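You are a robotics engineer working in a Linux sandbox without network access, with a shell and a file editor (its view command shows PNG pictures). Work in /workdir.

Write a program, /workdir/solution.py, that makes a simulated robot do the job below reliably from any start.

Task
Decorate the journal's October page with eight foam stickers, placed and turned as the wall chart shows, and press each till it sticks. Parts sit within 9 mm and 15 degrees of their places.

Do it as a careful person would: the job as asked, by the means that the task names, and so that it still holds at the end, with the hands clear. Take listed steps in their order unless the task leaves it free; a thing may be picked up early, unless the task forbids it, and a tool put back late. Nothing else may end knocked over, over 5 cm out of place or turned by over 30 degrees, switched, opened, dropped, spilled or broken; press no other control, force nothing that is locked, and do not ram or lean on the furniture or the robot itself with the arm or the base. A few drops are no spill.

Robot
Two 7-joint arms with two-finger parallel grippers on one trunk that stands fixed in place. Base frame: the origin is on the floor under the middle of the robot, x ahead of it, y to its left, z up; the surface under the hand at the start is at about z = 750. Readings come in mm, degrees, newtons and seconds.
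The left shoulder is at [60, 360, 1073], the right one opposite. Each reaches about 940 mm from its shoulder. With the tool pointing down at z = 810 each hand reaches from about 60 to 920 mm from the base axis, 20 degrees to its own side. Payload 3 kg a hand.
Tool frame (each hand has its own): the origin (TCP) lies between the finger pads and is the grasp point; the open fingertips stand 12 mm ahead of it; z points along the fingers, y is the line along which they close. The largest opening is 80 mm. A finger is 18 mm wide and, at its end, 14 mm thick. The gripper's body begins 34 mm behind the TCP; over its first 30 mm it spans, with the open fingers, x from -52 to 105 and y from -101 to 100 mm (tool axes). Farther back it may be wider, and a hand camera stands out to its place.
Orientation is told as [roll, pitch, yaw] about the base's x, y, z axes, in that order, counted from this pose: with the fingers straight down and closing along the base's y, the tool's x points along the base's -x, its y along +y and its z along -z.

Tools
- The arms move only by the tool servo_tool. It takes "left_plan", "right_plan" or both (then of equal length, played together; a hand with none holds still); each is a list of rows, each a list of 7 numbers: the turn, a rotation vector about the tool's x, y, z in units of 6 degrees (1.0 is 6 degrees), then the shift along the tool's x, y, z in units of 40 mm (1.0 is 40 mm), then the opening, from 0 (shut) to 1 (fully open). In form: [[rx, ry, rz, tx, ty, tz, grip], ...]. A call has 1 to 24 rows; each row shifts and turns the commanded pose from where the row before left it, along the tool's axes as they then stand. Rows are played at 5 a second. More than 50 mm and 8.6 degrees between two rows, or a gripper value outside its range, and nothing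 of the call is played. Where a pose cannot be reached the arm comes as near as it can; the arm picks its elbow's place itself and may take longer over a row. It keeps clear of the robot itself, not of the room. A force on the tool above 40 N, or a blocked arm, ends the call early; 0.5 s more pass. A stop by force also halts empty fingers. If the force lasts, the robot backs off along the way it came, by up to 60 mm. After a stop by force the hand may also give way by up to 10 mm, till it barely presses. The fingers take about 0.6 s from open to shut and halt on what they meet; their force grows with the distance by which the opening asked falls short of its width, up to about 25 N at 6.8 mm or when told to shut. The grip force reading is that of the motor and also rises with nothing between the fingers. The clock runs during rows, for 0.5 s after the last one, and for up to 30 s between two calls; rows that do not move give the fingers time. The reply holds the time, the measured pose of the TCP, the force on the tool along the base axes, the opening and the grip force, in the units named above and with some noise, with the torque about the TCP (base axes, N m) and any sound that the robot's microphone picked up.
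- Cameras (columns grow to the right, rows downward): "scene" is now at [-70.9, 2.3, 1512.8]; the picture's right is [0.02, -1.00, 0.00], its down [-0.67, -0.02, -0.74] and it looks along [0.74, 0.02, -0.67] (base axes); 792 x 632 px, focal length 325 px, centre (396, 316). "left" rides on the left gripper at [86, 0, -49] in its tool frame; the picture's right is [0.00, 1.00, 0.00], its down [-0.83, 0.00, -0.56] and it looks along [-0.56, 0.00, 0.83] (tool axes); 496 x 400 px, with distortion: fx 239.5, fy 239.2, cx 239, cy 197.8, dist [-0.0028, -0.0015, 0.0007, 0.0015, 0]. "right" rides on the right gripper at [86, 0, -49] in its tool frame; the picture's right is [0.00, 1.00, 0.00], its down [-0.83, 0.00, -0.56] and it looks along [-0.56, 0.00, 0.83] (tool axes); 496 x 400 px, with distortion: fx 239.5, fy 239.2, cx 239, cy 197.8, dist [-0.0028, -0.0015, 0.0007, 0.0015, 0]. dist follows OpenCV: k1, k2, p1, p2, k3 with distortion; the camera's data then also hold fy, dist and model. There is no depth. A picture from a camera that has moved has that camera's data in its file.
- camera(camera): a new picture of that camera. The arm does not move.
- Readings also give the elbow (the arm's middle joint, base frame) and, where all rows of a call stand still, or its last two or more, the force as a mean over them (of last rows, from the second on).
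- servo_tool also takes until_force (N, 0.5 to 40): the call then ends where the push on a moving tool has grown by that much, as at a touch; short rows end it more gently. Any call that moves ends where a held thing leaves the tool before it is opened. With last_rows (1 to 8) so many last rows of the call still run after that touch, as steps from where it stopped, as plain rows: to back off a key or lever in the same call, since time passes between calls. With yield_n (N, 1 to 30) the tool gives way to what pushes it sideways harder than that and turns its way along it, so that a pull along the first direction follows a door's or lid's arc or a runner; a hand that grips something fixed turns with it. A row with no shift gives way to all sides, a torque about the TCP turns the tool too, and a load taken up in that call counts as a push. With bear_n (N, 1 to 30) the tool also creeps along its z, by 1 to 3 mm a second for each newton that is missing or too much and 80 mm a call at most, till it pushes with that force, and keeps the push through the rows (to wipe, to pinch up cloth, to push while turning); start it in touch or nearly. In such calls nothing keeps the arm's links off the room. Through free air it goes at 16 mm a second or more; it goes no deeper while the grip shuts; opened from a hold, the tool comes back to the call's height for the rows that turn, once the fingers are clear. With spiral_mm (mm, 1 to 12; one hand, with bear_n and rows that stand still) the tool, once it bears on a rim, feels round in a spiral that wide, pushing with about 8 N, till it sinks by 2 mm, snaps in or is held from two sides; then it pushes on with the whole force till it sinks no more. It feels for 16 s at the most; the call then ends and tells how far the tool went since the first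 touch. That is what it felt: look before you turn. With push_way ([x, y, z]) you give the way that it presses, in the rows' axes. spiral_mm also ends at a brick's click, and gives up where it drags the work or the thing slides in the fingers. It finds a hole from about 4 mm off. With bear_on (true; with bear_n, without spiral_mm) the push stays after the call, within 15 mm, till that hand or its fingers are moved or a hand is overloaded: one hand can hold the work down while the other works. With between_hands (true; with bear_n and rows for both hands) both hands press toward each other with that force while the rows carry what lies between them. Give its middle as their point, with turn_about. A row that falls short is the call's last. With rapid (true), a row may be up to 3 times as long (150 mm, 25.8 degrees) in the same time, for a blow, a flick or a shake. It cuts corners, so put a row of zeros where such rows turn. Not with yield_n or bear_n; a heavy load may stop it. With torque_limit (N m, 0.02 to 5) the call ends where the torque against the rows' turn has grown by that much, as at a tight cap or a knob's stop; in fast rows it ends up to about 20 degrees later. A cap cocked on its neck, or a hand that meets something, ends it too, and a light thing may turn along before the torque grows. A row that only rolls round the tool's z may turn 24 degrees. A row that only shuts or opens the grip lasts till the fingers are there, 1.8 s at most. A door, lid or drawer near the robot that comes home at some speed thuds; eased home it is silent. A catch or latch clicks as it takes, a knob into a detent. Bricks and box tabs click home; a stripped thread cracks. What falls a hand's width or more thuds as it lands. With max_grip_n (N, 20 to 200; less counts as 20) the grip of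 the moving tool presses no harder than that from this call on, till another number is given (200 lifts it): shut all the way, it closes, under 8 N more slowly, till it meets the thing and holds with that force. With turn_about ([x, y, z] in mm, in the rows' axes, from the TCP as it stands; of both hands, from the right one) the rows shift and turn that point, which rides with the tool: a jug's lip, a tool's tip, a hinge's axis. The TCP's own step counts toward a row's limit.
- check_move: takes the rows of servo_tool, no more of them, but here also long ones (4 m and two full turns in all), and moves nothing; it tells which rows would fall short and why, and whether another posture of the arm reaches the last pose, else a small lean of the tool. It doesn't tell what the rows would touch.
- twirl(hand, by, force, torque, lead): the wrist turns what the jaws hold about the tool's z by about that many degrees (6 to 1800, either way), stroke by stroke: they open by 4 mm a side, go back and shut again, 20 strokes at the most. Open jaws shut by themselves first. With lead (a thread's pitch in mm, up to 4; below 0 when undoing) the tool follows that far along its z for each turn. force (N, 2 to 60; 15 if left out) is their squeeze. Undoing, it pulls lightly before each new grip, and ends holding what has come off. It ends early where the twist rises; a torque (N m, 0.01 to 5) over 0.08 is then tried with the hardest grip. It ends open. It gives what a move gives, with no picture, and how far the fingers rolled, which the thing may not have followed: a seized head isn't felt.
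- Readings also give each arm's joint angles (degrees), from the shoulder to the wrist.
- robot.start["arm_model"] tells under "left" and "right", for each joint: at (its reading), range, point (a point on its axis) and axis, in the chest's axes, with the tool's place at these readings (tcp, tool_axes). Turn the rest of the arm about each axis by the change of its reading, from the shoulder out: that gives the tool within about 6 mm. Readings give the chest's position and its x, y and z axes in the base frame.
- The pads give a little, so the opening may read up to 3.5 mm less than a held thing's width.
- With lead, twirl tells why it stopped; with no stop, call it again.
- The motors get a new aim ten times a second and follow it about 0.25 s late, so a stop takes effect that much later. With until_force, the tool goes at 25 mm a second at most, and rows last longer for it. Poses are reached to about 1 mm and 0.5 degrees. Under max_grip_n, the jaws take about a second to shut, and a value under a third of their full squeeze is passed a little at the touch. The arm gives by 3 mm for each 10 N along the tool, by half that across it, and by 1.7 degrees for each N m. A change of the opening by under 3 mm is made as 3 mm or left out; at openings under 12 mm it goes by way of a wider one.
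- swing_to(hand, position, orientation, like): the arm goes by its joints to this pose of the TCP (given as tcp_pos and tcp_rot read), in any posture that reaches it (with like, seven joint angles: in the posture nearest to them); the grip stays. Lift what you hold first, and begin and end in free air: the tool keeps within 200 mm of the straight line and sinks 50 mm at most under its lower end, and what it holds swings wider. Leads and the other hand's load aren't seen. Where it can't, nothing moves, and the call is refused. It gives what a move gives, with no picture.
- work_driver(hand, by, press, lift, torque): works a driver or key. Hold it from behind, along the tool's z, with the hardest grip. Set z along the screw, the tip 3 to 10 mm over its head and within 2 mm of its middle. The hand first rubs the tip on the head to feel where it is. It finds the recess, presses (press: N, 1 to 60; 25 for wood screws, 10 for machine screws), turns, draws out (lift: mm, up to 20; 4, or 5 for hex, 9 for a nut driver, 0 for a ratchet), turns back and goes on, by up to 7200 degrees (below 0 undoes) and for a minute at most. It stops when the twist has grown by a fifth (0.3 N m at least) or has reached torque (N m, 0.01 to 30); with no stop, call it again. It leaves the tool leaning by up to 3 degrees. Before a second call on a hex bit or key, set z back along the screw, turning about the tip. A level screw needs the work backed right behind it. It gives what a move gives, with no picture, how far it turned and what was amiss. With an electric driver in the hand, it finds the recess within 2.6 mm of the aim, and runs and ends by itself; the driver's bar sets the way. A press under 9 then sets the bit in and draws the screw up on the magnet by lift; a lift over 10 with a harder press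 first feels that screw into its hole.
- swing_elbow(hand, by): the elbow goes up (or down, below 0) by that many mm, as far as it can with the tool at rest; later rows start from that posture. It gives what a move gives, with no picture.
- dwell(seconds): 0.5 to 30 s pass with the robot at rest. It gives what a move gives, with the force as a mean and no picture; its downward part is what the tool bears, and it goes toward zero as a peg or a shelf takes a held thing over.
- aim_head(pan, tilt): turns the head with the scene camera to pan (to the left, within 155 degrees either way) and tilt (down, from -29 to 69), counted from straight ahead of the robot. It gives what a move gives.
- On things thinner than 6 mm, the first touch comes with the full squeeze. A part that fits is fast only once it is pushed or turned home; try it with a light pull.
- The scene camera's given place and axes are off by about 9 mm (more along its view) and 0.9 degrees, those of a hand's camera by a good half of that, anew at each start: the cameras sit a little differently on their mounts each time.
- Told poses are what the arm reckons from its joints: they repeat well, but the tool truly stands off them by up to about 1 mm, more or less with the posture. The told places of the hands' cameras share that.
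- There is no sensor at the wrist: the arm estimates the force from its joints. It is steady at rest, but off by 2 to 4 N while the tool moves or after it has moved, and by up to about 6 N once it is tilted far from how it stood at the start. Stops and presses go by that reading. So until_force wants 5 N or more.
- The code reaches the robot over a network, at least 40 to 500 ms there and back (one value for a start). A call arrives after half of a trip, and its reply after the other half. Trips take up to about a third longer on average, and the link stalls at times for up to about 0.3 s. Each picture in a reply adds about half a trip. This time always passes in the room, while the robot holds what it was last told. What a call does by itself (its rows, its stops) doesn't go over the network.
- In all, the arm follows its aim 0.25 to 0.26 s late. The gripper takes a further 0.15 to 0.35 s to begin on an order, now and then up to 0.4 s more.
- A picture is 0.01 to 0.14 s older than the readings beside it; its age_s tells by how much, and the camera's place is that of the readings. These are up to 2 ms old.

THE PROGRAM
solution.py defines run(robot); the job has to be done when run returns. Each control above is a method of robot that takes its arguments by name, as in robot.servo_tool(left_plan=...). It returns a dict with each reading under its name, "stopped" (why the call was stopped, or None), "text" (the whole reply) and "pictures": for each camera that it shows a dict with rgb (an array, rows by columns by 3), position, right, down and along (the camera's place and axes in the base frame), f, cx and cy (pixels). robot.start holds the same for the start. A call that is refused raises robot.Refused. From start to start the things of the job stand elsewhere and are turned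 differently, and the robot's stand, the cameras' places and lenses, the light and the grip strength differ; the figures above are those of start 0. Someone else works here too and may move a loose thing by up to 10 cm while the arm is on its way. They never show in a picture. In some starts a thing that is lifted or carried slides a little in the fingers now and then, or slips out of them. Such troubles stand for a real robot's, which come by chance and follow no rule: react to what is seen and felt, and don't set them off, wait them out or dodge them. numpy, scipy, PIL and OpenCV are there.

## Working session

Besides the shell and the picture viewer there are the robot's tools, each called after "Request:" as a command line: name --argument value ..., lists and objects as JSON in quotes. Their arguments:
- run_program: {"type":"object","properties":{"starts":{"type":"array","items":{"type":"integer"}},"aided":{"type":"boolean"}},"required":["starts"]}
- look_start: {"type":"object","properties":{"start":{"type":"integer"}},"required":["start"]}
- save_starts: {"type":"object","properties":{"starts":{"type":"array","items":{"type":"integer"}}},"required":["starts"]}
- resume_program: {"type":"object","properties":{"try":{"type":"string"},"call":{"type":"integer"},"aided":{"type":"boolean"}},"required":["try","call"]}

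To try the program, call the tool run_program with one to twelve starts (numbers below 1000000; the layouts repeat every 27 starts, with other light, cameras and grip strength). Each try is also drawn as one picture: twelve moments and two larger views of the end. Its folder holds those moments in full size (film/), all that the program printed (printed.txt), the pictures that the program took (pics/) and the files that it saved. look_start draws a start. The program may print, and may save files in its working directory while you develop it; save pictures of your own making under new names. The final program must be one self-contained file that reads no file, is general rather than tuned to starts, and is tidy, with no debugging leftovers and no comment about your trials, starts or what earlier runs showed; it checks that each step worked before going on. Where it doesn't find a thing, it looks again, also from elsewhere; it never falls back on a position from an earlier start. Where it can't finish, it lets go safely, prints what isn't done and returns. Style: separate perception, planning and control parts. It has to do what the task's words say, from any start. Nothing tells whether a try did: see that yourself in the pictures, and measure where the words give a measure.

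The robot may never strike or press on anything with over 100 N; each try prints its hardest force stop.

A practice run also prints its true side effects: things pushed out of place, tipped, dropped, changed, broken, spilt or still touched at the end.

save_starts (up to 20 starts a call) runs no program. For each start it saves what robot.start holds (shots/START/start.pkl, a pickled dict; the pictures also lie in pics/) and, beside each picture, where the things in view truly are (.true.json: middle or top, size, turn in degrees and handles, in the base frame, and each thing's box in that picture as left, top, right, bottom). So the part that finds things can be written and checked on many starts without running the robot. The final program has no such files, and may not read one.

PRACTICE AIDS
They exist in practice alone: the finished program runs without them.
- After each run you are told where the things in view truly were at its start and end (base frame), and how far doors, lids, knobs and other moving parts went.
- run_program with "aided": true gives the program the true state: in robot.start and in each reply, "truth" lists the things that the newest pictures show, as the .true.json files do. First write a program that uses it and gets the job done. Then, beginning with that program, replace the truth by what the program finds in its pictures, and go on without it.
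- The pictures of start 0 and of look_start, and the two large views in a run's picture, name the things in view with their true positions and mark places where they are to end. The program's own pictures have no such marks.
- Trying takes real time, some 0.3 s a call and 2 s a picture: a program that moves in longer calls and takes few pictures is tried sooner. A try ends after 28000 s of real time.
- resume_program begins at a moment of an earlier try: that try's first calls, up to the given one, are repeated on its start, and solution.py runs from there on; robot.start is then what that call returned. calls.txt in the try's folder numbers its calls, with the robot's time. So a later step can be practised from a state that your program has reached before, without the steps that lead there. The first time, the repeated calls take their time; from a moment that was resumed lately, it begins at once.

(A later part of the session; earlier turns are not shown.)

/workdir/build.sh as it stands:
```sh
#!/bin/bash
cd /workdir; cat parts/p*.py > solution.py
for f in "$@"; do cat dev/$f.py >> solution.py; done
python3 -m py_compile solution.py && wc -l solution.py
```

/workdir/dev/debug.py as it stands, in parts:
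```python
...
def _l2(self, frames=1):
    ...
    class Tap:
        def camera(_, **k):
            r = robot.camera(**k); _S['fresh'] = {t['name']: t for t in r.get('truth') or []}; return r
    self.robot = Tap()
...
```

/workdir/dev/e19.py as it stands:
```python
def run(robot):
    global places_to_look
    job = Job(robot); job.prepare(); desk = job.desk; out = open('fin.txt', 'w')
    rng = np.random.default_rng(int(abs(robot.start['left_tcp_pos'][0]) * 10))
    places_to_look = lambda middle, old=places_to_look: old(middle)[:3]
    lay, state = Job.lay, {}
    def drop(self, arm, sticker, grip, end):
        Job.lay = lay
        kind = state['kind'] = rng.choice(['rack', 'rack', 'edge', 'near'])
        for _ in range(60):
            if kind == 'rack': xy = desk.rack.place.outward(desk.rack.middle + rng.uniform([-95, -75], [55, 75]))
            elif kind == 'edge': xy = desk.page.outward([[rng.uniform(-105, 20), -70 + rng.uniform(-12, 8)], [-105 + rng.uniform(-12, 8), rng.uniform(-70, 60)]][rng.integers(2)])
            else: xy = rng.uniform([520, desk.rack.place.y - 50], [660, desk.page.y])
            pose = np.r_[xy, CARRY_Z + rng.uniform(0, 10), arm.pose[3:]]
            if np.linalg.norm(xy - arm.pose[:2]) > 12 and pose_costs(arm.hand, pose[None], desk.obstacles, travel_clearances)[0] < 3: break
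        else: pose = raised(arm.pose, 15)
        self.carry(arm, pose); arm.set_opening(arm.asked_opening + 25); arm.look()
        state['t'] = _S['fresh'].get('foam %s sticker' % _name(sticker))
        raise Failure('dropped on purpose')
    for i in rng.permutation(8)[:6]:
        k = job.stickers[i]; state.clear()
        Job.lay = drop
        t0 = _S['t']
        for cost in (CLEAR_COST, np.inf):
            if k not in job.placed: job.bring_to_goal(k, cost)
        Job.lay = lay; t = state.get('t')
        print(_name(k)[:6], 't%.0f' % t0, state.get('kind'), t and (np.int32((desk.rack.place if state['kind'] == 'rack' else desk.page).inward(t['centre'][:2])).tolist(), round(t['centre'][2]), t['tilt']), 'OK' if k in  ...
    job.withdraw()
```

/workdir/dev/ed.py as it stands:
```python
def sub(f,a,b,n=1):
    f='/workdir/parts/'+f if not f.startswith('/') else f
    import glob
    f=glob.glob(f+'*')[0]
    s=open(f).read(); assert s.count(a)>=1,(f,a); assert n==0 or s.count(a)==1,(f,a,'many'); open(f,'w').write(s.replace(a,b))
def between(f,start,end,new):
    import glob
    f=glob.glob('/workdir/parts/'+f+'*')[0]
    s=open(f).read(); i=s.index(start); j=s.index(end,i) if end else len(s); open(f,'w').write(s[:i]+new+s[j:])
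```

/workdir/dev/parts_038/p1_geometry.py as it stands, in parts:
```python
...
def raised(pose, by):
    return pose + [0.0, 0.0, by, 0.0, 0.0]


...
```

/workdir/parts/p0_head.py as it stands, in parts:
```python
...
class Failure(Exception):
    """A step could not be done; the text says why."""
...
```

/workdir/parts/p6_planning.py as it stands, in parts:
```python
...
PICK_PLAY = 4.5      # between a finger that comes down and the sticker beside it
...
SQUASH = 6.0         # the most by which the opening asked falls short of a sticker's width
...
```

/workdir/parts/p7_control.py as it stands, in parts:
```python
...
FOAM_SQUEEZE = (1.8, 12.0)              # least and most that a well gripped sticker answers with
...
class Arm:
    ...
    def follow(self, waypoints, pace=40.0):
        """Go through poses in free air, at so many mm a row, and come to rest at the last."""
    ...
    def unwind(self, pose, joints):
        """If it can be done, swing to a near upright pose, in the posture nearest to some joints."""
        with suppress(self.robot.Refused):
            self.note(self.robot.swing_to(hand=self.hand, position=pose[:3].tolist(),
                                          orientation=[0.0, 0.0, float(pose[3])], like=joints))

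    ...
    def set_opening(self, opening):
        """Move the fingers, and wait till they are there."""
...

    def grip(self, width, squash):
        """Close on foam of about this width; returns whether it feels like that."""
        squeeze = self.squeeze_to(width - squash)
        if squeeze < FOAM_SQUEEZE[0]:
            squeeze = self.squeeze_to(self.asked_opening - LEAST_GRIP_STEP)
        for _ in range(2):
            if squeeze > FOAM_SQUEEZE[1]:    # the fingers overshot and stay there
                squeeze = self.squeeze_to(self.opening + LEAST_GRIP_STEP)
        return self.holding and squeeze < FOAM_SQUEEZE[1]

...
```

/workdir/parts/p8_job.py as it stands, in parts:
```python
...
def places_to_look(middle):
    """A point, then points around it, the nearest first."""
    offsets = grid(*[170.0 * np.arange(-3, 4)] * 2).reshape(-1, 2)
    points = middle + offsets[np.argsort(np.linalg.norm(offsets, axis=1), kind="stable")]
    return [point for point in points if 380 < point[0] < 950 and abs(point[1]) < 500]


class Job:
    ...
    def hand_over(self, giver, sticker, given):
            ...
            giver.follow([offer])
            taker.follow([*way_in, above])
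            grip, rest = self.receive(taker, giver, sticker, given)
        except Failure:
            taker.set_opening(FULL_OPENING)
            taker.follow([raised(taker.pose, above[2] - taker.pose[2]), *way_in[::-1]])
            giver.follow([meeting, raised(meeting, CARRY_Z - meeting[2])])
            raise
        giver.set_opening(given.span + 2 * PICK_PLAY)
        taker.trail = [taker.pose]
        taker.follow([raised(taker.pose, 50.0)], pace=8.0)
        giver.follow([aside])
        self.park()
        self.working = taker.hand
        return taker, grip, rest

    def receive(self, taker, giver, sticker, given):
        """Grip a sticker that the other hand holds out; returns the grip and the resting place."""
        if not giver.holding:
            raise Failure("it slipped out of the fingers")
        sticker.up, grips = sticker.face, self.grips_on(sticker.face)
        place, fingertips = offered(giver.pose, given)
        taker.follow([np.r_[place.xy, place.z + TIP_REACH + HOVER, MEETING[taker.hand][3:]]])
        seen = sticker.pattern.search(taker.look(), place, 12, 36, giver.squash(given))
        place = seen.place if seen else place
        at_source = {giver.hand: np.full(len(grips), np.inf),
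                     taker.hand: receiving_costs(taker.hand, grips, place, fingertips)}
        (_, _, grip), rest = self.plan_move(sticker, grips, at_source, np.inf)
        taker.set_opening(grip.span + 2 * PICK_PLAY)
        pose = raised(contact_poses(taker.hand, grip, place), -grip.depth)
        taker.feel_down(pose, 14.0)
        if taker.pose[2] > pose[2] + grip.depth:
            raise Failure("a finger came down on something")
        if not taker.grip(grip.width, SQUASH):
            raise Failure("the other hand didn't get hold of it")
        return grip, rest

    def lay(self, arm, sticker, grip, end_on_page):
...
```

Request:
run_program --starts '[2012,2015,3011,4000]' --aided true

```text
start 2012: the program ran to its end; ended at 1877 s after 899 calls; force stops 0; side effects: none; picture: runs/045_start2012/film.png
truly, at the start (base frame, mm): foam ice cream sticker middle [851.0, 14.0, 780.0], turned -89.0 degrees; foam donut sticker middle [721.0, 67.0, 780.0], turned -89.0 degrees; foam ice lolly sticker middle [781.0, 68.0, 780.0], turned -89.0 degrees; foam macaron sticker middle [849.0, 69.0, 780.0], turned -89.0 degrees; foam cupcake sticker middle [724.0, -45.0, 780.0], turned -89.0 degrees; foam cheesecake sticker middle [783.0, 12.0, 780.0], turned -89.0 degrees; foam chocolate cake sticker middle [784.0, -44.0, 780.0], turned -89.0 degrees; foam strawberry sticker middle [723.0, 11.0, 780.0], turned -89.0 degrees; magenta gel pen cap middle [658.0, 203.0, 885.0], turned 67.0 degrees; black fineliner cap middle [669.0, 179.0, 879.0], turned 64.0 degrees; pink highlighter cap middle [675.0, 235.0, 866.0], turned 77.0 degrees; thermal printer design dial middle [629.0, -152.0, 807.0], turned to -0.0 degrees (shut -45.0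, open 45.0); thermal printer power switch middle [625.0, -199.0, 805.0], slid to 0.0 (shut 0.0, open 10.0); blue fineliner cap middle [693.0, 168.0, 879.0], turned 82.0 degrees; print key middle [627.0, -180.0, 802.0], slid to -0.0 (shut 0.0, open 2.0); grey fineliner cap middle [704.0, 247.0, 879.0], turned 170.0 degrees
truly, at the end (base frame, mm): 
truly, parts that move: thermal printer design dial turns from -45 (shut) to 45 (open) degrees: -0 at the start, -0 to -0 on the way, -0 at the end; thermal printer power switch slides from 0 (shut) to 10 (open) mm: 0 at the start, 0 to 0 on the way, 0 at the end; print key slides from 0 (shut) to 2 (open) mm: -0 at the start, -0 to -0 on the way, -0 at the end; sticker sheet fold turns from 0 (shut) to 70 (open) degrees: 0 at the start, 0 to 0 on the way, 0 at the end; sticker pack end flap turns from 0 (shut) to 178 (open) degrees: -0 at the start, -0 to -0 on the way, -0 at the end; sticker book cover turns from 0 (shut) to 175 (open) degrees: -0 at the start, -0 to -0 on the way, -0 at the end; tracker page fold turns from 0 (shut) to 60 (open) degrees: 0.9 at the start, 0 to 0.9 on the way, 0.9 at the end; thermal printer lid turns from 0 (shut) to 105 (open) degrees: -0 at the start, -0 to -0 on the way, -0 at the end

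start 2015: the program ran to its end; ended at 2190 s after 1186 calls; force stops 0; side effects: none; picture: runs/045_start2015/film.png
truly, at the start (base frame, mm): foam ice cream sticker middle [824.0, -183.0, 780.0], turned -91.0 degrees; foam donut sticker middle [696.0, -125.0, 780.0], turned -91.0 degrees; foam ice lolly sticker middle [756.0, -126.0, 780.0], turned -91.0 degrees; foam macaron sticker middle [824.0, -127.0, 780.0], turned -91.0 degrees; foam cupcake sticker middle [695.0, -237.0, 780.0], turned -91.0 degrees; foam cheesecake sticker middle [756.0, -182.0, 780.0], turned -91.0 degrees; foam chocolate cake sticker middle [755.0, -238.0, 780.0], turned -91.0 degrees; foam strawberry sticker middle [696.0, -181.0, 780.0], turned -91.0 degrees; thermal printer design dial middle [629.0, -352.0, 807.0], turned to -0.0 degrees (shut -45.0, open 45.0); pencil middle [560.0, -200.0, 754.0], turned -12.0 degrees; magenta gel pen cap middle [658.0, 3.0, 885.0], turned 67.0 degrees; print key middle [627.0, -380.0, 802.0], slid to -0.0 (shut 0.0, open 2.0); thermal printer power switch middle [625.0, -399.0, 805.0], slid to 0.0 (shut 0.0, open 10.0); purple pen cap middle [558.0, -140.0, 755.0], turned 31.0 degrees; black fineliner cap middle [669.0, -21.0, 879.0], turned 64.0 degrees; pink highlighter cap middle [675.0, 35.0, 866.0], turned 77.0 degrees
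truly, at the end (base frame, mm): foam ice cream sticker middle [606.0, -183.0, 752.0], turned 167.0 degrees; foam donut sticker middle [533.0, 135.0, 759.0], turned 93.0 degrees; foam ice lolly sticker middle [428.0, -5.0, 764.0], turned -107.0 degrees; foam macaron sticker middle [793.0, -206.0, 762.0], turned -138.0 degrees; foam cupcake sticker middle [287.0, 193.0, 752.0], turned 137.0 degrees; foam cheesecake sticker middle [765.0, 120.0, 752.0], turned -61.0 degrees; foam chocolate cake sticker middle [532.0, 80.0, 759.0], turned 112.0 degrees; foam strawberry sticker middle [696.0, -183.0, 780.0], turned -89.0 degrees; star sticker sheet middle [600.0, 590.0, 750.0], turned -97.0 degrees; washi tape roll middle [535.0, 518.0, 757.0], turned -20.0 degrees; thermal printer power switch middle [625.0, -399.0, 805.0], slid to 0.0 (shut 0.0, open 10.0); cupcake sticker middle [558.0, 448.0, 762.0], turned -94.0 degrees; print key middle [627.0, -380.0, 802.0], slid to -0.0 (shut 0.0, open 2.0); donut sticker middle [606.0, 441.0, 759.0], turned -94.0 degrees; washi tape roll middle [715.0, 585.0, 757.0], turned -90.0 degrees; cheesecake sticker middle [557.0, 418.0, 762.0], turned -94.0 degrees
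truly, parts that move: thermal printer design dial turns from -45 (shut) to 45 (open) degrees: -0 at the start, -0 to -0 on the way, -0 at the end; print key slides from 0 (shut) to 2 (open) mm: -0 at the start, -0 to -0 on the way, -0 at the end; thermal printer power switch slides from 0 (shut) to 10 (open) mm: 0 at the start, 0 to 0 on the way, 0 at the end; thermal printer lid turns from 0 (shut) to 105 (open) degrees: -0 at the start, -0 to -0 on the way, -0 at the end; tracker page fold turns from 0 (shut) to 60 (open) degrees: 0 at the start, 0 to 1.8 on the way, 0.2 at the end; tracker page fold turns from 0 (shut) to 60 (open) degrees: -0.6 at the start, -0.7 to -0.6 on the way, -0.7 at the end; tracker page fold turns from 0 (shut) to 60 (open) degrees: 0 at the start, 0 to 0.2 on the way, 0.2 at the end; october page turns from 0 (shut) to 178 (open) degrees: -0 at the start, -0 to -0 on the way, -0 at the end

start 3011: the program ran to its end; ended at 2663 s after 1133 calls; force stops 0; side effects: none; picture: runs/045_start3011/film.png
truly, at the start (base frame, mm): foam ice cream sticker middle [851.0, 14.0, 780.0], turned -89.0 degrees; foam donut sticker middle [721.0, 67.0, 780.0], turned -89.0 degrees; foam ice lolly sticker middle [781.0, 68.0, 780.0], turned -89.0 degrees; foam macaron sticker middle [849.0, 69.0, 780.0], turned -89.0 degrees; foam cupcake sticker middle [724.0, -45.0, 780.0], turned -89.0 degrees; foam cheesecake sticker middle [783.0, 12.0, 780.0], turned -89.0 degrees; foam chocolate cake sticker middle [784.0, -44.0, 780.0], turned -89.0 degrees; foam strawberry sticker middle [723.0, 11.0, 780.0], turned -89.0 degrees; magenta gel pen cap middle [658.0, 203.0, 885.0], turned 67.0 degrees; pink highlighter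 cap middle [675.0, 235.0, 866.0], turned 77.0 degrees; grey fineliner cap middle [704.0, 247.0, 879.0], turned 170.0 degrees; black fineliner cap middle [669.0, 179.0, 879.0], turned 64.0 degrees; blue fineliner cap middle [693.0, 168.0, 879.0], turned 82.0 degrees; mint highlighter cap middle [728.0, 225.0, 866.0], turned 119.0 degrees; lilac highlighter cap middle [724.0, 185.0, 866.0], turned 78.0 degrees; magenta gel pen middle [668.0, 204.0, 827.0], turned 67.0 degrees
truly, at the end (base frame, mm): 
truly, parts that move: thermal printer power switch slides from 0 (shut) to 10 (open) mm: 0 at the start, 0 to 0 on the way, 0 at the end; thermal printer design dial turns from -45 (shut) to 45 (open) degrees: -0 at the start, -0 to -0 on the way, -0 at the end; print key slides from 0 (shut) to 2 (open) mm: -0 at the start, -0 to -0 on the way, -0 at the end; sticker book cover turns from 0 (shut) to 175 (open) degrees: -0 at the start, -0 to -0 on the way, -0 at the end; tracker page fold turns from 0 (shut) to 60 (open) degrees: 0.9 at the start, 0.9 to 0.9 on the way, 0.9 at the end; thermal printer lid turns from 0 (shut) to 105 (open) degrees: -0 at the start, -0 to -0 on the way, -0 at the end; tracker page fold turns from 0 (shut) to 60 (open) degrees: 0.9 at the start, 0.9 to 0.9 on the way, 0.9 at the end; tracker page fold turns from 0 (shut) to 60 (open) degrees: 0.8 at the start, 0.8 to 0.8 on the way, 0.8 at the end

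start 4000: the program ran to its end; ended at 1997 s after 1019 calls; force stops 0; side effects: foam popsicle on the floor; picture: runs/045_start4000/film.png
truly, at the start (base frame, mm): foam ice cream sticker middle [828.0, -135.0, 780.0], turned -86.0 degrees; foam donut sticker middle [696.0, -89.0, 780.0], turned -86.0 degrees; foam ice lolly sticker middle [756.0, -84.0, 780.0], turned -86.0 degrees; foam macaron sticker middle [823.0, -79.0, 780.0], turned -86.0 degrees; foam cupcake sticker middle [704.0, -201.0, 780.0], turned -86.0 degrees; foam cheesecake sticker middle [760.0, -140.0, 780.0], turned -86.0 degrees; foam chocolate cake sticker middle [764.0, -196.0, 780.0], turned -86.0 degrees; foam strawberry sticker middle [700.0, -145.0, 780.0], turned -86.0 degrees; magenta gel pen cap middle [658.0, 53.0, 885.0], turned 67.0 degrees; pink highlighter cap middle [675.0, 85.0, 866.0], turned 77.0 degrees; black fineliner cap middle [669.0, 29.0, 879.0], turned 64.0 degrees; grey fineliner cap middle [704.0, 97.0, 879.0], turned 170.0 degrees; blue fineliner cap middle [693.0, 18.0, 879.0], turned 82.0 degrees; mint highlighter cap middle [728.0, 75.0, 866.0], turned 119.0 degrees; magenta gel pen middle [668.0, 54.0, 827.0], turned 67.0 degrees; lilac highlighter cap middle [724.0, 35.0, 866.0], turned 78.0 degrees
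truly, at the end (base frame, mm): 
truly, parts that move: sticker sheet fold turns from 0 (shut) to 70 (open) degrees: 0 at the start, 0 to 0 on the way, 0 at the end; sticker pack end flap turns from 0 (shut) to 178 (open) degrees: -0 at the start, -0 to -0 on the way, -0 at the end; sticker sheet fold turns from 0 (shut) to 70 (open) degrees: -0 at the start, -0 to -0 on the way, -0 at the end; thermal printer power switch slides from 0 (shut) to 10 (open) mm: 0 at the start, 0 to 0 on the way, 0 at the end; print key slides from 0 (shut) to 2 (open) mm: -0 at the start, -0 to -0 on the way, -0 at the end; thermal printer lid turns from 0 (shut) to 105 (open) degrees: -0 at the start, -0 to -0 on the way, -0 at the end; thermal printer design dial turns from -45 (shut) to 45 (open) degrees: -0 at the start, -0 to -0 on the way, -0 at the end; october page turns from 0 (shut) to 178 (open) degrees: -0 at the start, -0 to -0 on the way, -0 at the end
```

```bash
cd /workdir && for d in runs/045*; do echo $d; cat $d/fin.txt | sed 's/FAIL(it slipped out of the fing)/SLIP/g; s/FAIL(the other hand didn.t get)/MISS/g'; sort $d/ser.txt | cut -c4-215; done
```

```text
runs/045_start2012
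chees: t73 C ok | MISS t208 D miss | FAIL(the fingers didn't get ho) t318 A  | FAIL(a finger came down on som) t374 A  | LOST | 
ice l: t474 A ok | MISS t633 B miss | t743 C ok | MISS t853 D miss | 
macar: t960 A ok | MISS t1121 B miss | MISS t1227 C miss | MISS t1330 D miss | 
donut: t1439 A ok | MISS t1542 B miss | t1638 C ok | MISS t1762 D miss | 
straw: 
ice c: 
choco: 
cupca: 
 A ok donut w33.4,28.9 !l27.2/7,25.8/8 27.2/8,25.8/7 27.2/7,25.8/7 27.2/8,25.8/8 None 26.9/6,37.8/0 26.9/6,37.8/0 None
 A ok ice lo w33.2,30.2 28.3/6,26.0/7 28.3/6,26.0/6 28.3/6,26.0/6 [z1120 t180] 27.8/4,39.0/0 27.8/5,39.0/0 [z1120 t180]
 A ok macaro w23.6,43.6 18.7/11,40.7/10 18.7/10,40.6/10 18.7/11,40.6/10 [z1119 t180] 18.6/10,52.6/0 18.6/10,52.6/0 [z1119 t180]
 B miss donut w28.9,33.4 40.8/0,32.2/0 None 21.8/0,32.2/0 21.8/0,32.2/0 21.8/0,32.2/0 18.8/0,32.2/0 18.8/0,32.2/0 18.8/0,32.2/0 None
 B miss ice lo w32.6,30.2 45.0/0,28.6/0 [z1078 t1] 26.0/0,28.6/0 26.0/0,28.6/0 26.0/0,28.6/0 23.0/0,28.6/0 23.0/0,28.6/0 23.0/0,28.6/0 [z1078 t1]
 B miss macaro w23.6,43.6 37.0/0,42.0/0 [z1079 t0] 18.0/0,42.0/0 18.0/0,42.0/0 18.0/0,42.0/0 14.0/0,42.0/0 14.0/0,42.0/0 14.0/0,42.0/0 [z1079 t0]
 C miss macaro w44.6,23.6 !l38.8/0,19.6/7 !l48.5/0,32.8/0 37.6/0,32.8/0 37.6/0,32.8/0 37.6/0,32.8/0 34.6/0,32.8/0 34.6/0,32.8/0 34.6/0,32.8/0 [z1078 t0]
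 C ok cheese w21.7,33.8 16.6/9,30.6/9 16.4/9,42.6/0 16.4/9,42.6/0 16.4/9,42.6/0 [z1122 t180] 16.4/9,42.6/0 [z1122 t180]
 C ok donut w33.8,30.0 28.6/5,26.2/6 28.3/4,39.1/0 28.3/4,39.1/0 28.3/4,39.1/0 28.3/4,39.1/0 None 28.3/4,39.1/0 None
 C ok ice lo w32.1,30.7 27.1/5,26.4/4 27.0/5,39.4/0 27.0/4,39.4/0 27.0/5,39.4/0 [z1121 t179] 27.0/4,39.4/0 [z1121 t179]
 D miss cheese w33.8,21.5 45.6/0,20.6/0 [z752 t180] 27.6/0,20.6/0 27.6/0,30.7/0 27.6/0,30.7/0 27.6/0,30.7/0 24.6/0,30.7/0 24.6/0,30.7/0 24.6/0,30.7/0 [z752 t180]
 D miss donut w33.4,28.9 45.1/0,28.0/0 None 29.2/0,28.0/0 29.2/0,38.0/0 29.2/0,38.0/0 29.2/0,38.0/0 24.1/0,38.0/0 24.1/0,38.0/0 24.1/0,38.0/0 None
 D miss ice lo w32.6,30.7 44.4/0,29.0/0 [z1077 t0] 25.8/0,29.0/0 25.8/0,40.0/0 25.8/0,40.0/0 25.8/0,40.0/0 22.8/0,40.0/0 22.8/0,40.0/0 22.8/0,40.0/0 [z1077 t0]
 D miss macaro w43.6,23.6 55.4/0,22.9/0 None 36.6/0,22.9/0 36.6/0,32.9/0 36.6/0,32.9/0 36.6/0,32.9/0 33.6/0,32.9/0 33.6/0,32.9/0 33.6/0,32.9/0 None
runs/045_start2015
macar: MISS t84 D miss | t237 A ok | MISS t338 B miss | t430 C ok | 
cupca: MISS t536 D miss | LOST | 
chees: FAIL(the fingers didn't get ho) t733 A  | MISS t783 A miss | FAIL(it slipped out of the fin) t902 B  | LOST | 
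ice c: MISS t1067 B miss | t1212 C ok | MISS t1320 D miss | FAIL(the fingers didn't get ho) t1443 A  | 
choco: FAIL(another sticker lies in i) t1508 A  | FAIL(another sticker lies in i) t1569 A  | t1572 A ok | FAIL(another sticker lies in i) t1668 B  | 
ice l: MISS t1675 B miss | LOST | 
donut: t1872 C ok | MISS t1973 D miss | t2066 A ok | 
straw: 
 A miss cheese w21.6,33.5 17.5/14,29.2/6 17.5/14,29.2/6 17.5/14,29.2/6 17.5/14,29.2/6 17.5/14,29.2/6 17.5/14,29.2/6 17.5/14,29.2/6 21.4/0,27.7/0 21.4/0,27.7/0 21.4/0,27.7/0 [z752 t180]
 A ok chocol w31.4,25.0 26.5/8,20.7/8 26.5/8,20.7/7 26.5/8,20.7/7 [z1123 t177] 26.1/6,33.7/0 26.1/6,33.7/0 [z1123 t176]
 A ok donut w28.9,33.6 !r18.9/26,31.1/12 !l24.1/8,29.3/7 24.1/7,29.3/7 24.1/7,29.3/7 24.1/7,29.3/7 [z1119 t180] 23.8/6,42.5/0 23.8/5,42.5/0 [z1119 t180]
 A ok macaro w23.6,43.6 18.5/10,40.3/9 18.5/10,40.3/10 18.5/10,40.3/10 [z1122 t1] 18.7/10,52.4/0 18.7/11,52.4/0 [z1122 t1]
 B miss ice cr w41.5,49.7 53.1/0,48.8/0 [z1079 t180] 35.5/0,48.8/0 35.5/0,48.8/0 35.5/0,48.8/0 32.4/0,48.8/0 32.4/0,48.8/0 32.4/0,48.8/0 [z1079 t180]
 B miss ice lo w30.2,33.2 41.0/0,31.7/0 [z1079 t179] 24.1/0,31.7/0 24.1/0,31.7/0 24.1/0,31.7/0 21.1/0,31.7/0 21.1/0,31.7/0 21.1/0,31.7/0 [z1079 t179]
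 B miss macaro w43.0,23.6 55.3/0,22.9/0 [z1077 t179] 36.4/0,22.9/0 36.4/0,22.9/0 36.4/0,22.9/0 33.3/0,22.9/0 33.3/0,22.9/0 33.3/0,22.9/0 [z1077 t179]
 C ok donut w33.6,28.9 28.4/6,25.4/6 28.3/5,37.4/0 28.3/4,37.4/0 28.3/5,37.4/0 28.3/5,37.4/0 [z1123 t180] 28.3/5,37.4/0 [z1123 t180]
 C ok ice cr w47.1,41.5 41.8/4,37.3/3 41.6/4,50.2/0 41.6/3,50.2/0 41.6/3,50.2/0 [z1122 t180] 41.6/3,50.2/0 [z1122 t180]
 C ok macaro w43.6,23.6 !r37.3/0,20.5/11 37.6/6,32.8/0 37.6/6,32.8/0 37.6/6,32.8/0 37.6/6,32.8/0 [z1121 t180] 37.6/6,32.8/0 [z1121 t180]
 D miss cupcak w31.2,25.3 43.7/0,24.1/0 [z1029 t148] 25.7/0,24.1/0 25.7/0,34.2/0 25.7/0,34.2/0 25.7/0,34.2/0 21.8/0,34.2/0 21.8/0,34.2/0 21.8/0,34.2/0 [z1029 t150]
 D miss donut w28.9,33.6 41.4/0,32.0/0 [z1077 t1] 22.3/0,32.0/0 22.3/0,42.1/0 22.3/0,42.1/0 22.3/0,42.1/0 19.4/0,42.1/0 19.4/0,42.1/0 19.4/0,42.1/0 [z1077 t1]
 D miss ice cr w40.6,47.1 53.3/0,45.7/0 [z1077 t1] 34.4/0,45.7/0 34.4/0,55.8/0 34.4/0,55.8/0 34.4/0,55.8/0 31.3/0,55.8/0 31.3/0,55.8/0 31.3/0,55.8/0 [z1077 t1]
 D miss macaro w23.6,43.6 35.3/0,42.1/0 [z1079 t179] 17.3/0,42.1/0 17.3/0,52.0/0 17.3/0,52.0/0 17.3/0,52.0/0 14.2/0,52.0/0 14.2/0,52.0/0 14.2/0,52.0/0 [z1079 t179]
runs/045_start3011
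choco: MISS t86 C miss | FAIL(the fingers didn't get ho) t242 D  | MISS t315 D miss | LOST | 
ice l: FAIL(the right arm was stopped) t497 A ok | MISS t681 B miss | LOST | 
donut: t850 C ok | MISS t976 D miss | t1100 A ok | MISS t1251 B miss | LOST | 
ice c: t1431 C ok | MISS t1607 D miss | LOST | 
cupca: t1761 A ok | MISS t1946 B miss | LOST | 
chees: FAIL(the fingers didn't get ho) t2138 C  | FAIL(the fingers didn't get ho) t2221 C  | t2295 C ok | MISS t2483 D miss | 
straw: 
macar: 
 A ok cupcak w31.3,25.3 !r21.8/21,23.0/12 26.2/7,21.8/7 26.0/7,21.8/7 26.0/7,21.8/7 None 26.0/8,34.8/0 26.0/7,34.8/0 None
 A ok donut w34.3,29.6 !l26.0/25,22.8/24 26.0/26,22.8/25 26.0/25,22.8/25 26.0/25,22.8/25 26.0/26,22.8/25 26.0/26,22.8/25 26.0/26,22.8/25 30.0/3,34.0/0 !r30.0/4,25.0/3 30.0/4,25.0/4 30.0/4,25.0/4 None 30.0/3,39.0/
 A ok ice lo w33.1,30.3 !r23.2/20,27.8/8 27.5/8,27.0/8 28.5/6,27.0/6 28.5/6,27.0/6 28.5/6,27.0/6 None 28.2/4,39.0/0 28.2/5,39.0/0 None
 B miss cupcak w31.3,25.3 43.8/0,24.5/0 None 25.0/0,24.5/0 25.0/0,24.5/0 25.0/0,24.5/0 22.0/0,24.5/0 22.0/0,24.5/0 22.0/0,24.5/0 None
 B miss donut w28.8,33.6 42.0/0,32.8/0 None 24.0/0,32.8/0 24.0/0,32.8/0 24.0/0,32.8/0 19.0/0,32.8/0 19.0/0,32.8/0 19.0/0,32.8/0 None
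 B miss ice lo w32.4,30.1 44.0/0,29.2/0 None 27.0/0,29.2/0 27.0/0,29.2/0 27.0/0,29.2/0 23.0/0,29.2/0 23.0/0,29.2/0 23.0/0,29.2/0 None
 C miss chocol w31.5,24.5 !l22.0/22,22.5/12 !l22.2/22,33.5/0 25.8/0,33.5/0 25.8/0,33.5/0 25.8/0,33.5/0 25.8/0,33.5/0 21.8/0,33.5/0 21.8/0,33.5/0 21.8/0,33.5/0 None
 C ok cheese w33.8,21.6 !r28.8/5,18.0/6 29.0/5,30.2/0 29.0/5,30.2/0 29.0/5,30.2/0 None 29.0/6,30.2/0 None
 C ok donut w34.5,28.8 !l24.0/17,26.0/8 29.0/4,38.0/0 29.0/3,38.0/0 29.0/3,38.0/0 29.0/4,38.0/0 None 29.0/3,38.0/0 None
 C ok ice cr w46.7,41.6 !r40.0/6,37.5/5 39.8/6,50.5/0 39.8/6,50.5/0 39.8/6,50.5/0 None 39.8/6,50.5/0 None
 D miss cheese w33.4,21.6 45.2/0,20.8/0 None 27.8/0,20.8/0 27.8/0,30.8/0 27.8/0,30.8/0 27.8/0,30.8/0 23.8/0,30.8/0 23.8/0,30.8/0 23.8/0,30.8/0 None
 D miss chocol w24.9,31.9 38.0/0,30.2/0 [z1076 t19] 20.0/0,30.2/0 20.0/0,41.2/0 20.0/0,41.2/0 20.0/0,41.2/0 16.0/0,41.2/0 16.0/0,41.2/0 16.0/0,41.2/0 [z1076 t19]
 D miss donut w33.7,28.8 46.0/0,27.5/0 None 28.5/0,27.5/0 28.5/0,37.5/0 28.5/0,37.5/0 28.5/0,37.5/0 24.5/0,37.5/0 24.5/0,37.5/0 24.5/0,37.5/0 None
 D miss ice cr w48.6,41.6 60.5/0,40.8/0 None 42.8/0,40.8/0 42.8/0,50.8/0 42.8/0,50.8/0 42.8/0,50.8/0 38.8/0,50.8/0 38.8/0,50.8/0 38.8/0,50.8/0 None
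runs/045_start4000
ice c: t73 C ok | MISS t230 D miss | t329 A ok | MISS t456 B miss | LOST | 
donut: MISS t590 C miss | MISS t741 D miss | t845 A ok | MISS t956 B miss | 
ice l: MISS t1067 C miss | LOST | 
cupca: MISS t1275 D miss | LOST | 
straw: t1469 A ok | MISS t1631 B miss | t1726 C ok | MISS t1888 D miss | 
choco: 
macar: 
chees: 
 A ok donut w29.4,33.6 !l19.2/17,31.0/12 !r23.9/9,29.4/31 !l24.5/6,30.4/5 !l23.2/4,29.8/4 !r24.8/5,29.4/6 24.8/6,29.4/6 24.8/6,29.4/6 [z1123 t180] 24.2/4,42.5/0 24.2/4,42.5/0 [z1123 t180]
 A ok ice cr w41.5,49.2 !l36.3/2,43.4/2 !l30.1/13,44.6/6 35.6/7,44.3/5 35.0/2,44.0/4 30.1/14,44.6/5 31.0/16,44.3/5 36.3/3,43.7/3 36.3/3,43.7/3 36.3/4,43.7/3 [z1121 t179] 36.3/4,58.6/0 36.3/3,58.6/0 [z1121 t179]
 A ok strawb w30.7,25.8 !l20.1/17,22.3/4 26.0/11,21.7/3 !l25.1/3,21.7/2 25.4/3,21.7/3 25.4/4,21.7/2 [z1121 t180] 25.4/3,34.7/0 25.4/3,34.7/0 [z1121 t180]
 B miss donut w29.1,33.1 41.5/0,32.2/0 [z1079 t0] 23.6/0,32.2/0 23.6/0,32.2/0 23.6/0,32.2/0 19.5/0,32.2/0 19.5/0,32.2/0 19.5/0,32.2/0 [z1079 t0]
 B miss ice cr w49.2,41.5 61.1/0,40.0/0 [z1078 t0] 43.1/0,40.0/0 43.1/0,40.0/0 43.1/0,40.0/0 40.0/0,40.0/0 40.0/0,40.0/0 40.0/0,40.0/0 [z1078 t0]
 B miss strawb w26.0,30.6 37.8/0,29.1/0 [z1077 t0] 19.8/0,29.1/0 19.8/0,29.1/0 19.8/0,29.1/0 16.7/0,29.1/0 16.7/0,29.1/0 16.7/0,29.1/0 [z1077 t0]
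 C miss donut w29.9,33.1 !l20.1/20,27.3/26 23.2/0,41.9/0 23.2/0,41.9/0 23.2/0,41.9/0 23.2/0,41.9/0 20.5/0,41.9/0 20.5/0,41.9/0 20.5/0,41.9/0 [z1078 t179]
 C miss ice lo w32.3,30.0 27.3/9,25.1/8 !l22.6/19,39.1/0 26.4/0,39.1/0 26.4/0,39.1/0 26.4/0,39.1/0 26.4/0,39.1/0 22.6/0,39.1/0 22.6/0,39.1/0 22.6/0,39.1/0 [z1078 t180]
 C ok ice cr w47.2,41.5 !l41.9/4,32.9/16 41.5/3,50.2/0 41.5/3,50.2/0 41.5/3,50.2/0 [z1121 t180] 41.5/3,50.2/0 [z1121 t180]
 C ok strawb w30.8,25.8 25.1/5,22.3/4 25.1/5,35.3/0 25.1/5,35.3/0 25.1/5,35.3/0 None 25.1/5,35.3/0 None
 D miss cupcak w31.8,25.6 44.0/0,24.8/0 [z1079 t179] 26.0/0,24.8/0 26.0/0,34.7/0 26.0/0,34.7/0 26.0/0,34.7/0 22.0/0,34.7/0 22.0/0,34.7/0 22.0/0,34.7/0 [z1079 t179]
 D miss donut w33.1,29.3 45.0/0,27.6/0 [z1078 t1] 27.3/0,27.6/0 27.3/0,38.4/0 27.3/0,38.4/0 27.3/0,38.4/0 24.2/0,38.4/0 24.2/0,38.4/0 24.2/0,38.4/0 [z1078 t1]
 D miss ice cr w41.5,47.2 53.0/0,46.2/0 [z1078 t1] 35.3/0,46.2/0 35.3/0,56.1/0 35.3/0,56.1/0 35.3/0,56.1/0 32.2/0,56.1/0 32.2/0,56.1/0 32.2/0,56.1/0 [z1078 t1]
 D miss strawb w25.8,30.8 38.1/0,29.4/0 None 19.5/0,29.4/0 19.5/0,39.4/0 19.5/0,39.4/0 19.5/0,39.4/0 16.4/0,39.4/0 16.4/0,39.4/0 16.4/0,39.4/0 None
```

```bash
cd /workdir && for f in runs/043_start2012 runs/045_*; do grep -B9 "!! pick Failure the fingers" $f/log.txt | grep " pick [lr]\|last_look\|squeeze_to\|feel_down\|^--" | sed 's/F \[[^]]*\]//; s/  */ /g; s/elbow.*//; s/\[7.00 12.00\]//; s/ open .*//' | cut -c1-170; done | head -70
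```

```text
 997.9 c484 pick right cheesecake <x-2.5 y-3.9 yaw42 t-8 d0.0 o34.1 w34.1 c2.2>
1018.5 c490 last_look right cheesecake  -> (783.6 14.2 782.0 1.3) TRUE back [783.0, 12.0, 780.0] yaw -89.0 tilt 0
1023.6 c492 feel_down [781.2 10.2 791.9 43.3 -8. ] 11.00 -> False right pose [781.3 10.1 792.6 43. -7.8]
1028.4 c495 squeeze_to 29.6: 28.8/0.0 28.8/0.0 28.8/0.0
1032.6 c498 squeeze_to 26.2: 25.8/0.1 25.8/0.1 25.8/0.0
--
1056.6 c513 pick left cheesecake <x4.2 y-0.3 yaw186 t14 d0.0 o35.5 w28.7 c9.5>
1089.6 c522 feel_down [ 802.9 24.8 773.8 -182.3 14. ] 28.00 4.50 -> True left pose [ 803.5 24.3 774.8 -182.2 14. ]
1094.8 c525 squeeze_to 24.2: 24.1/0.1 24.1/0.0 24.1/0.0
1099.0 c528 squeeze_to 20.8: 21.1/0.2 21.1/0.1 21.1/0.1
--
1119.3 c542 pick left cheesecake <x4.2 y-0.3 yaw6 t-14 d0.0 o35.8 w28.7 c11.5>
1142.4 c548 feel_down [803.8 30.3 773.8 0.7 -14. ] 28.00 4.50 -> True left pose [804.8 29.9 775.4 0.7 -14. ]
1148.3 c552 squeeze_to 24.2: !48.4/4.4 24.6/0.0 24.6/0.0 24.6/0.0
1152.5 c555 squeeze_to 20.8: 20.6/0.1 20.6/0.1 20.6/0.0
 317.5 c159 pick right cheesecake <x-0.6 y-2.2 yaw228 t25 d0.0 o21.5 w21.5 c3.8>
 336.5 c164 last_look right cheesecake  -> (515.9 268.4 761.0 -73.3) TRUE back [353.0, -141.0, 752.0] yaw 112.0 tilt 180
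 341.2 c166 feel_down [513.7 268.3 771.7 154.7 25. ] 4.00 4.50 -> True right pose [513.7 269.7 771.5 154.8 25. ]
 346.2 c169 squeeze_to 17.0: 17.0/0.1 17.0/0.0 17.0/0.1
 350.4 c172 squeeze_to 13.6: 14.0/0.1 14.0/0.2 14.0/0.1
 733.2 c402 pick right cheesecake <x-0.5 y1.5 yaw126 t0 d0.0 o21.6 w21.6 c0.9>
 742.3 c405 last_look right cheesecake  -> (757.1 -182.3 782.0 -0.8) TRUE back [756.0, -182.0, 780.0] yaw -91.0 tilt 0
 747.1 c407 feel_down [ 756.6 -180.8 790.2 125.2 0. ] 11.00 -> False right pose [ 756.5 -181.3 789.2 125.1 -0.2]
 759.5 c414 squeeze_to 17.1: 25.4/17.6 25.4/17.5 25.4/17.2 25.4/18.8 25.4/16.8 25.4/17.5 25.4/17.6
 764.0 c417 squeeze_to 28.8: 28.3/0.1 28.3/0.1 28.3/0.1
--
1443.2 c800 pick left ice cream <x3.4 y-1.6 yaw222 t0 d0.0 o50.2 w50.1 c4.3>
1457.2 c804 last_look left ice cream  -> (630.8 -172.5 754.0 -176.4) TRUE back [633.0, -170.0, 752.0] yaw 104.0 tilt 0
1466.4 c807 feel_down [ 627.3 -171.1 762. 45.6 0. ] 28.00 4.50 -> True left pose [ 627.9 -170.8 763.5 45.6 0. ]
1471.3 c810 squeeze_to 45.6: 44.3/0.1 44.3/0.0 44.3/0.1
1475.2 c813 squeeze_to 42.2: 41.2/0.1 41.2/0.1 41.2/0.0
 242.4 c107 pick left chocolate cake <x1.9 y0.1 yaw42 t8 d0.0 o31.9 w31.9 c1.8>
 266.6 c114 last_look left chocolate cake  -> (657.7 39.8 754.0 157.4) 
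 276.9 c117 feel_down [ 655.9 40.5 763.1 -160.6 8. ] 28.00 4.50 -> True left pose [ 657.3 40.3 763.8 -160.4 8.2]
 283.7 c121 squeeze_to 27.4: !17.5/0.0 27.5/0.1 27.5/0.1 27.5/0.0
 288.7 c124 squeeze_to 24.0: 23.5/0.0 23.5/0.1 23.5/0.1
--
2138.4 c908 pick right cheesecake <x-1.7 y-2.7 yaw36 t-8 d0.0 o33.4 w33.4 c3.7>
2158.9 c914 last_look right cheesecake  -> (781.4 12.3 782.0 1.4) 
2164.8 c916 feel_down [779.8 9.6 791.6 37.4 -8. ] 11.00 -> False right pose [779.6 9. 791.3 37.5 -8. ]
2170.6 c919 squeeze_to 28.9: 29.0/0.1 29.0/0.0 29.0/0.1
2175.6 c922 squeeze_to 25.5: 25.0/0.0 25.0/0.1 25.0/0.0
--
2221.3 c949 pick left cheesecake <x2.7 y-1.5 yaw312 t8 d0.0 o33.8 w33.8 c1.4>
2256.9 c957 feel_down [ 807.9 27.6 773.1 -187.7 8. ] 28.00 4.50 -> True left pose [ 809.4 27.2 773.5 -187.6 8. ]
2264.1 c961 squeeze_to 29.3: !25.0/17.2 29.0/0.1 29.0/0.1 29.0/0.0
2269.1 c964 squeeze_to 25.9: 26.0/0.1 26.0/0.1 26.0/0.0
```

```bash
cd /workdir && cat > /tmp/ed3.py <<'EOF'
exec(open('/workdir/dev/ed.py').read())
sub('p7','''    def grip(self, width, squash):''','''    def grip(self, width, squash, most_squeeze=FOAM_SQUEEZE[1]):''')
sub('p7','''            if squeeze > FOAM_SQUEEZE[1]:    # the''','''            if squeeze > most_squeeze:    # the''')
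sub('p7','''self.holding and squeeze < FOAM_SQUEEZE[1]''','''self.holding and squeeze < most_squeeze''')
sub('p7','''"""If it can be done, swing to a near upright pose, in the posture nearest to some joints."""''','''"""If it can, swing to an upright pose close by, in the posture nearest to some joints."""''')
sub('p8','''        giver.set_opening(given.span + 2 * PICK_PLAY)
        taker.trail = [taker.pose]
        taker.follow([raised(taker.pose, 50.0)], pace=8.0)
        giver.follow([aside])
''','''        taker.trail = [taker.pose]
        giver.follow([aside])
''')
sub('p8','''        if not taker.grip(grip.width, SQUASH):
            raise Failure("the other hand didn't get hold of it")
        return grip, rest
''','''        if not taker.grip(grip.width, SQUASH, 1.5 * FOAM_SQUEEZE[1]):    # firmer between four pads
            raise Failure("the other hand didn't get hold of it")
        giver.set_opening(given.span + 2 * PICK_PLAY)
        taker.follow([raised(taker.pose, 50.0)], pace=8.0)
        if not taker.holding:
            raise Failure("it slipped out of the fingers")
        return grip, rest
''')
sub('p8','if 380 < point[0] < 950','if 270 < point[0] < 950')
EOF
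python3 /tmp/ed3.py; cat parts/p5*; mkdir -p dev/parts_045; cp parts/* dev/parts_045/; for d in runs/03[5-8]*/fin.txt; do echo $d; grep -v " OK moves [123]$" $d; done 2>/dev/null | head -60
```

```text
# ---------------------------------------------------------------------------------------------
# Perception: the desk
# ---------------------------------------------------------------------------------------------

def stereo_points(views):
    """Points of the scene that the first view and its close neighbours agree upon."""
    def detail(view):
        surroundings = cv2.GaussianBlur(view.colour, (0, 0), 4.0)
        return view.colour - surroundings * np.float32([0.5, 0.5, 0.8])

    main, others = views[0], views[1:]
    size = main.rgb.shape[1::-1]
    reference, layers = detail(main), [np.dstack([detail(view), view.free]) for view in others]
    anchors = np.float32(size) * np.float32([[0.2, 0.2], [0.8, 0.2], [0.8, 0.7], [0.2, 0.7]])
    levels = main.eye[2] - 1 / np.linspace(1 / (main.eye[2] - TABLE_Z + 30), 1 / 150.0, 80)
    costs = []
    for z in levels:
        on_level, misfits = at_height(main.on_level(anchors, z), z), []
        for view, layer in zip(others, layers):
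            warp = cv2.getPerspectiveTransform(np.float32(view.pixels(on_level)), anchors)
            warped = cv2.warpPerspective(layer, warp, size)
            misfit = np.minimum(np.abs(warped[..., :3] - reference).sum(2), 0.4)
            misfit[warped[..., 3] < 0.99] = 0.4
            misfits.append(cv2.GaussianBlur(misfit, (0, 0), 2))
        costs.append(np.sort(misfits, 0)[:3].mean(0))
    costs = np.array(costs)
    best = costs.argmin(0)
    elsewhere = np.abs(np.arange(len(levels))[:, None, None] - best) > 3
    sure = costs.min(0) < 0.75 * np.where(elsewhere, costs, np.inf).min(0)
    sure &= (main.free > 0) & (ndimage.median_filter(best, 5) == best)
    rows, columns = np.nonzero(cv2.morphologyEx(np.uint8(sure), cv2.MORPH_OPEN, disc(3)))
    heights = levels[best[rows, columns]]
    return at_height(main.on_level(np.c_[columns, rows], heights[:, None]), heights)


class Obstacles:
    """What stands on the desk, as a field of distances to it."""

    CELL = 4.0
    CORNER = np.array([280.0, -640.0, TABLE_Z])
    SHAPE = (200, 330, 66)

    def __init__(self, points):
        points = points[points[:, 2] > TABLE_Z + 23]
        for radius, least in ((10, 25), (60, 150)):    # stray points are false matches
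            company = cKDTree(points).query_ball_point(points, radius, return_length=True)
            points = points[company >= least]
        tall = points[:, 2] > TABLE_Z + 75
        levels = TABLE_Z + self.CELL * np.arange(self.SHAPE[2])
        low = cv2.morphologyEx(self.heights_of(points[~tall]), cv2.MORPH_CLOSE, disc(9))
        solid = levels <= low[..., None]
        # A bunch of thin tall things counts as one block, as some of them may not have shown.
        # They fan out from their holder, so the block narrows downward.
        tops = self.heights_of(points[tall])
        bunches, count = ndimage.label(cv2.dilate(np.uint8(tops > TABLE_Z), disc(9)))
        for bunch in ((bunches == label) & (tops > TABLE_Z) for label in range(1, count + 1)):
            hull = cv2.convexHull(np.int32(np.argwhere(bunch)[:, ::-1]))
            block = cv2.fillConvexPoly(np.zeros(bunch.shape, np.uint8), hull, 1)
            depth = ndimage.distance_transform_edt(block) * self.CELL
            under_top = tops[bunch].max() - levels
            narrowing = np.minimum(2.0 + 0.13 * under_top, 0.25 * depth.max())
            solid |= (under_top >= 0) & (depth[..., None] > narrowing)
        self.highest = levels[solid.any((0, 1))].max()
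        self.field = np.float32(ndimage.distance_transform_edt(~solid) - 0.5) * self.CELL

    def heights_of(self, points):
        cells = np.round((points - self.CORNER) / self.CELL).astype(int)[:, :2]
        inside = np.all((cells >= 0) & (cells < self.SHAPE[:2]), 1)
        heights = np.full(self.SHAPE[:2], TABLE_Z, np.float32)
        np.maximum.at(heights, tuple(cells[inside].T), points[inside, 2])
        return heights

    def gap(self, points):
        cells = np.moveaxis((points - self.CORNER) / self.CELL, -1, 0)
        return ndimage.map_coordinates(self.field, cells, order=1, mode="nearest")


def green_patches(view):
    """Middles of rack-sized green areas on the desk, the largest first."""
    cell = 4.0
    ahead = view.on_level([view.lens[:2, 2]], RACK_FLOOR_Z)[0]
    plane = ahead + grid(np.arange(-300, 300, cell), np.arange(-400, 400, cell))
    points = at_height(plane, RACK_FLOOR_Z)
    seen = view.sample(view.free, points) > 0.99
    redness = view.sample(view.colour, points)[..., 0]
    green = np.uint8(seen & (redness < np.median(redness[seen]) - 0.3))
    labels, count = ndimage.label(cv2.morphologyEx(green, cv2.MORPH_CLOSE, disc(11)))
    patches = sorted((plane[labels == label] for label in range(1, count + 1)), key=len)[::-1]
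    return [(patch.min(0) + patch.max(0)) / 2 for patch in patches if len(patch) * cell ** 2 > 5000]


def loose_things(views, middle, reach, known):
    """Points of the table around a middle that look bare in none of the views.

    What the known things, given as points on their tops, cover in a view is left out.
    """
    span = np.arange(-reach, reach)
    plane, z = middle + grid(span, span), TABLE_Z + THICKNESS
    points, odd = at_height(plane, z), True
    for view in views:
        covered = np.zeros(plane.shape[:2], np.uint8)
        drop = (view.eye[2] - z) / (view.eye[2] - known[:, 2:])
        behind = view.eye[:2] + drop * (known[:, :2] - view.eye[:2])
        cells = np.round(np.r_[known[:, :2], behind] - plane[0, 0]).astype(int)
        covered[tuple(cells[np.all((cells >= 0) & (cells < len(span)), 1)].T)] = 1
        covered = cv2.morphologyEx(cv2.dilate(covered, disc(9)), cv2.MORPH_CLOSE, disc(11))
        seen = (covered == 0) & (view.sample(view.free, points) > 0.99)
        if not seen.any():
            return np.zeros((0, 2))
        colour = view.sample(view.colour, points)
        colour[~seen] = np.median(colour[seen], 0)
        usual = cv2.resize(ndimage.median_filter(colour[::4, ::4], (9, 9, 1)), seen.shape)
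        odd &= seen & (np.linalg.norm((colour - usual) / [0.15, 0.17, 0.12], axis=2) > 1.0)
    odd = cv2.morphologyEx(np.uint8(odd), cv2.MORPH_CLOSE, disc(7))
    return plane[::2, ::2][cv2.morphologyEx(odd, cv2.MORPH_OPEN, disc(3))[::2, ::2] > 0]


class Rack:
    """The rails, traced from the stickers that lie balanced and evenly spaced on them."""

    def __init__(self, places):
        middles = np.array([place.xy for place in places.values()])
        steps = (middles[:, None] - middles).reshape(-1, 2)
        steps = steps[np.abs(np.linalg.norm(steps, axis=1) - 60.0) < 15.0]
        turn = bearing(heading(4 * bearing(steps)).sum(0)) / 4
        self.place = Place(*middles.mean(0), RAIL_Z, turn)
        self.homes = {sticker: place.relative_to(self.place) for sticker, place in places.items()}
        outlines = [home.outward(sticker.outline) for sticker, home in self.homes.items()]
        middles = np.array([(outline.min(0) + outline.max(0)) / 2 for outline in outlines])
        self.rails, slots = (np.unique([row[np.abs(row - one) < 20].mean() for one in row])
                             for row in middles.T)
        self.ends = slots[0] - 30.0, slots[-1] + 30.0
        self.middle = np.array([self.rails[[0, -1]].mean(), np.mean(self.ends)])
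        self.other_slots = [slot for slot in grid(self.rails, slots).reshape(-1, 2)
                            if np.linalg.norm(middles - slot, axis=1).min() > 20]

    def follow(self, places):
        """Move the rack so that these stickers, which haven't been touched, lie at their homes."""
        homes = np.array([self.homes[sticker] for sticker in places])
        seen = np.array(list(places.values()))
        rod = np.array([[[10.0, 0.0]], [[-10.0, 0.0]]])
        before, after = ((rows[:, :2] + turned(rod, rows[:, 3])).reshape(-1, 2) @ [1, 1j]
                         for rows in (homes, seen))
        turn = np.angle(np.vdot(before - before.mean(), after - after.mean()), deg=True)
        self.place = Place(*(seen[:, :2] - turned(homes[:, :2], turn)).mean(0), RAIL_Z, turn)

    def covers(self, point, margin=0.0):
        return np.all(np.abs(self.place.inward(point) - self.middle) < RACK_HALF_SIZE + margin)

    def slopes(self):
        """The planes in which a sticker would lean against a rail."""
        return [Place(*self.place.outward([rail + side * 18.0, np.mean(self.ends)]), RAIL_Z - 5.0,
                      0.0, *turned([0.0, side * 40.0], self.place.turn))
                for rail, side in product(self.rails, (-1, 1))]

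    def tops(self):
        """Points on the floor, the rails, and the spare things that may lie in the other slots."""
        span = np.linspace(-RACK_HALF_SIZE, RACK_HALF_SIZE, 44)
        floor = self.middle + grid(span, span).reshape(-1, 2)
        bars = grid(np.add.outer(self.rails, np.linspace(-0.5, 0.5, 5) * RAIL_WIDTH).ravel(),
                    np.arange(*self.ends, 3.0)).reshape(-1, 2)
        ring = 15.0 * heading(np.arange(0.0, 360.0, 10.0))
        parts = [(floor, RACK_FLOOR_Z), (bars, RAIL_Z),
                 *((slot + ring, RAIL_Z + THICKNESS) for slot in self.other_slots)]
        return np.concatenate([at_height(self.place.outward(part), z) for part, z in parts])
runs/038_start3011/fin.txt
ice cr t121 ok 3.6
donut t186 ok 7.4
donut t222 ok 7.2
donut t258 ok 7.0
ice lo t302 ok 5.1
ice lo t337 ok 5.9
ice lo t372 ok 5.5
macaro t408 ok 10.1
macaro t442 ok 8.4
macaro t475 ok 10.8
strawb t513 ok 4.7
strawb t552 ok 4.4
strawb t587 ok 4.8
cupcak t623 ok 6.8
cupcak t659 ok 7.5
cupcak t696 ok 4.6
cheese t755 ok 4.7
cheese t793 ok 5.5
cheese t832 ok 5.5
chocol t887 ok 8.3
chocol t937 ok 2.9
chocol t968 FAIL the fingers didn't get hold of it
runs/038_start4000/fin.txt
ice cr t107 ok 2.1
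ice cr t145 ok 3.1
ice cr t178 ok 2.3
donut t208 ok 5.8
donut t239 ok 3.8
donut t270 ok 4.4
ice lo t302 ok 4.4
ice lo t334 ok 4.8
ice lo t364 ok 4.4
macaro t399 ok 4.3
macaro t432 ok 5.4
macaro t468 ok 4.9
strawb t499 ok 6.1
strawb t530 ok 5.9
strawb t564 ok 4.1
cupcak t594 ok 5.9
cupcak t624 ok 3.6
cupcak t654 ok 2.8
cheese t706 ok 5.2
cheese t738 FAIL the fingers didn't get hold of it
cheese t783 ok 4.8
chocol t813 ok 7.0
chocol t854 ok 2.2
chocol t894 ok 2.3
runs/038_start4002/fin.txt
ice cr t102 ok 3.0
ice cr t138 ok 2.1
ice cr t172 FAIL the fingers didn't get hold of it
donut t207 ok 2.9
donut t238 ok 3.1
donut t269 ok 4.3
ice lo t301 ok 3.7
ice lo t332 ok 4.0
ice lo t364 ok 3.8
macaro t402 ok 7.8
macaro t442 ok 5.9
```

```bash
cd /workdir && sed -i "s/'moves', job.moves\[k\], file/'moves', job.moves[k], '' if k in job.placed else (lambda t: t and (np.int32(desk.rack.place.inward(t['centre'][:2])).tolist(), t['centre'], t['tilt']))(_S['last'].get('foam %s sticker' % _name(k))), file/" dev/e19.py && sed -i "s/_S\['fresh'\] = {t\['name'\]: t for t in r.get('truth') or \[\]}; return r/_S['fresh'] = {t['name']: t for t in r.get('truth') or []}; _S.setdefault('last', {}).update(_S['fresh']); return r/" dev/debug.py && ./build.sh debug e19
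```

```text
2428 solution.py
```

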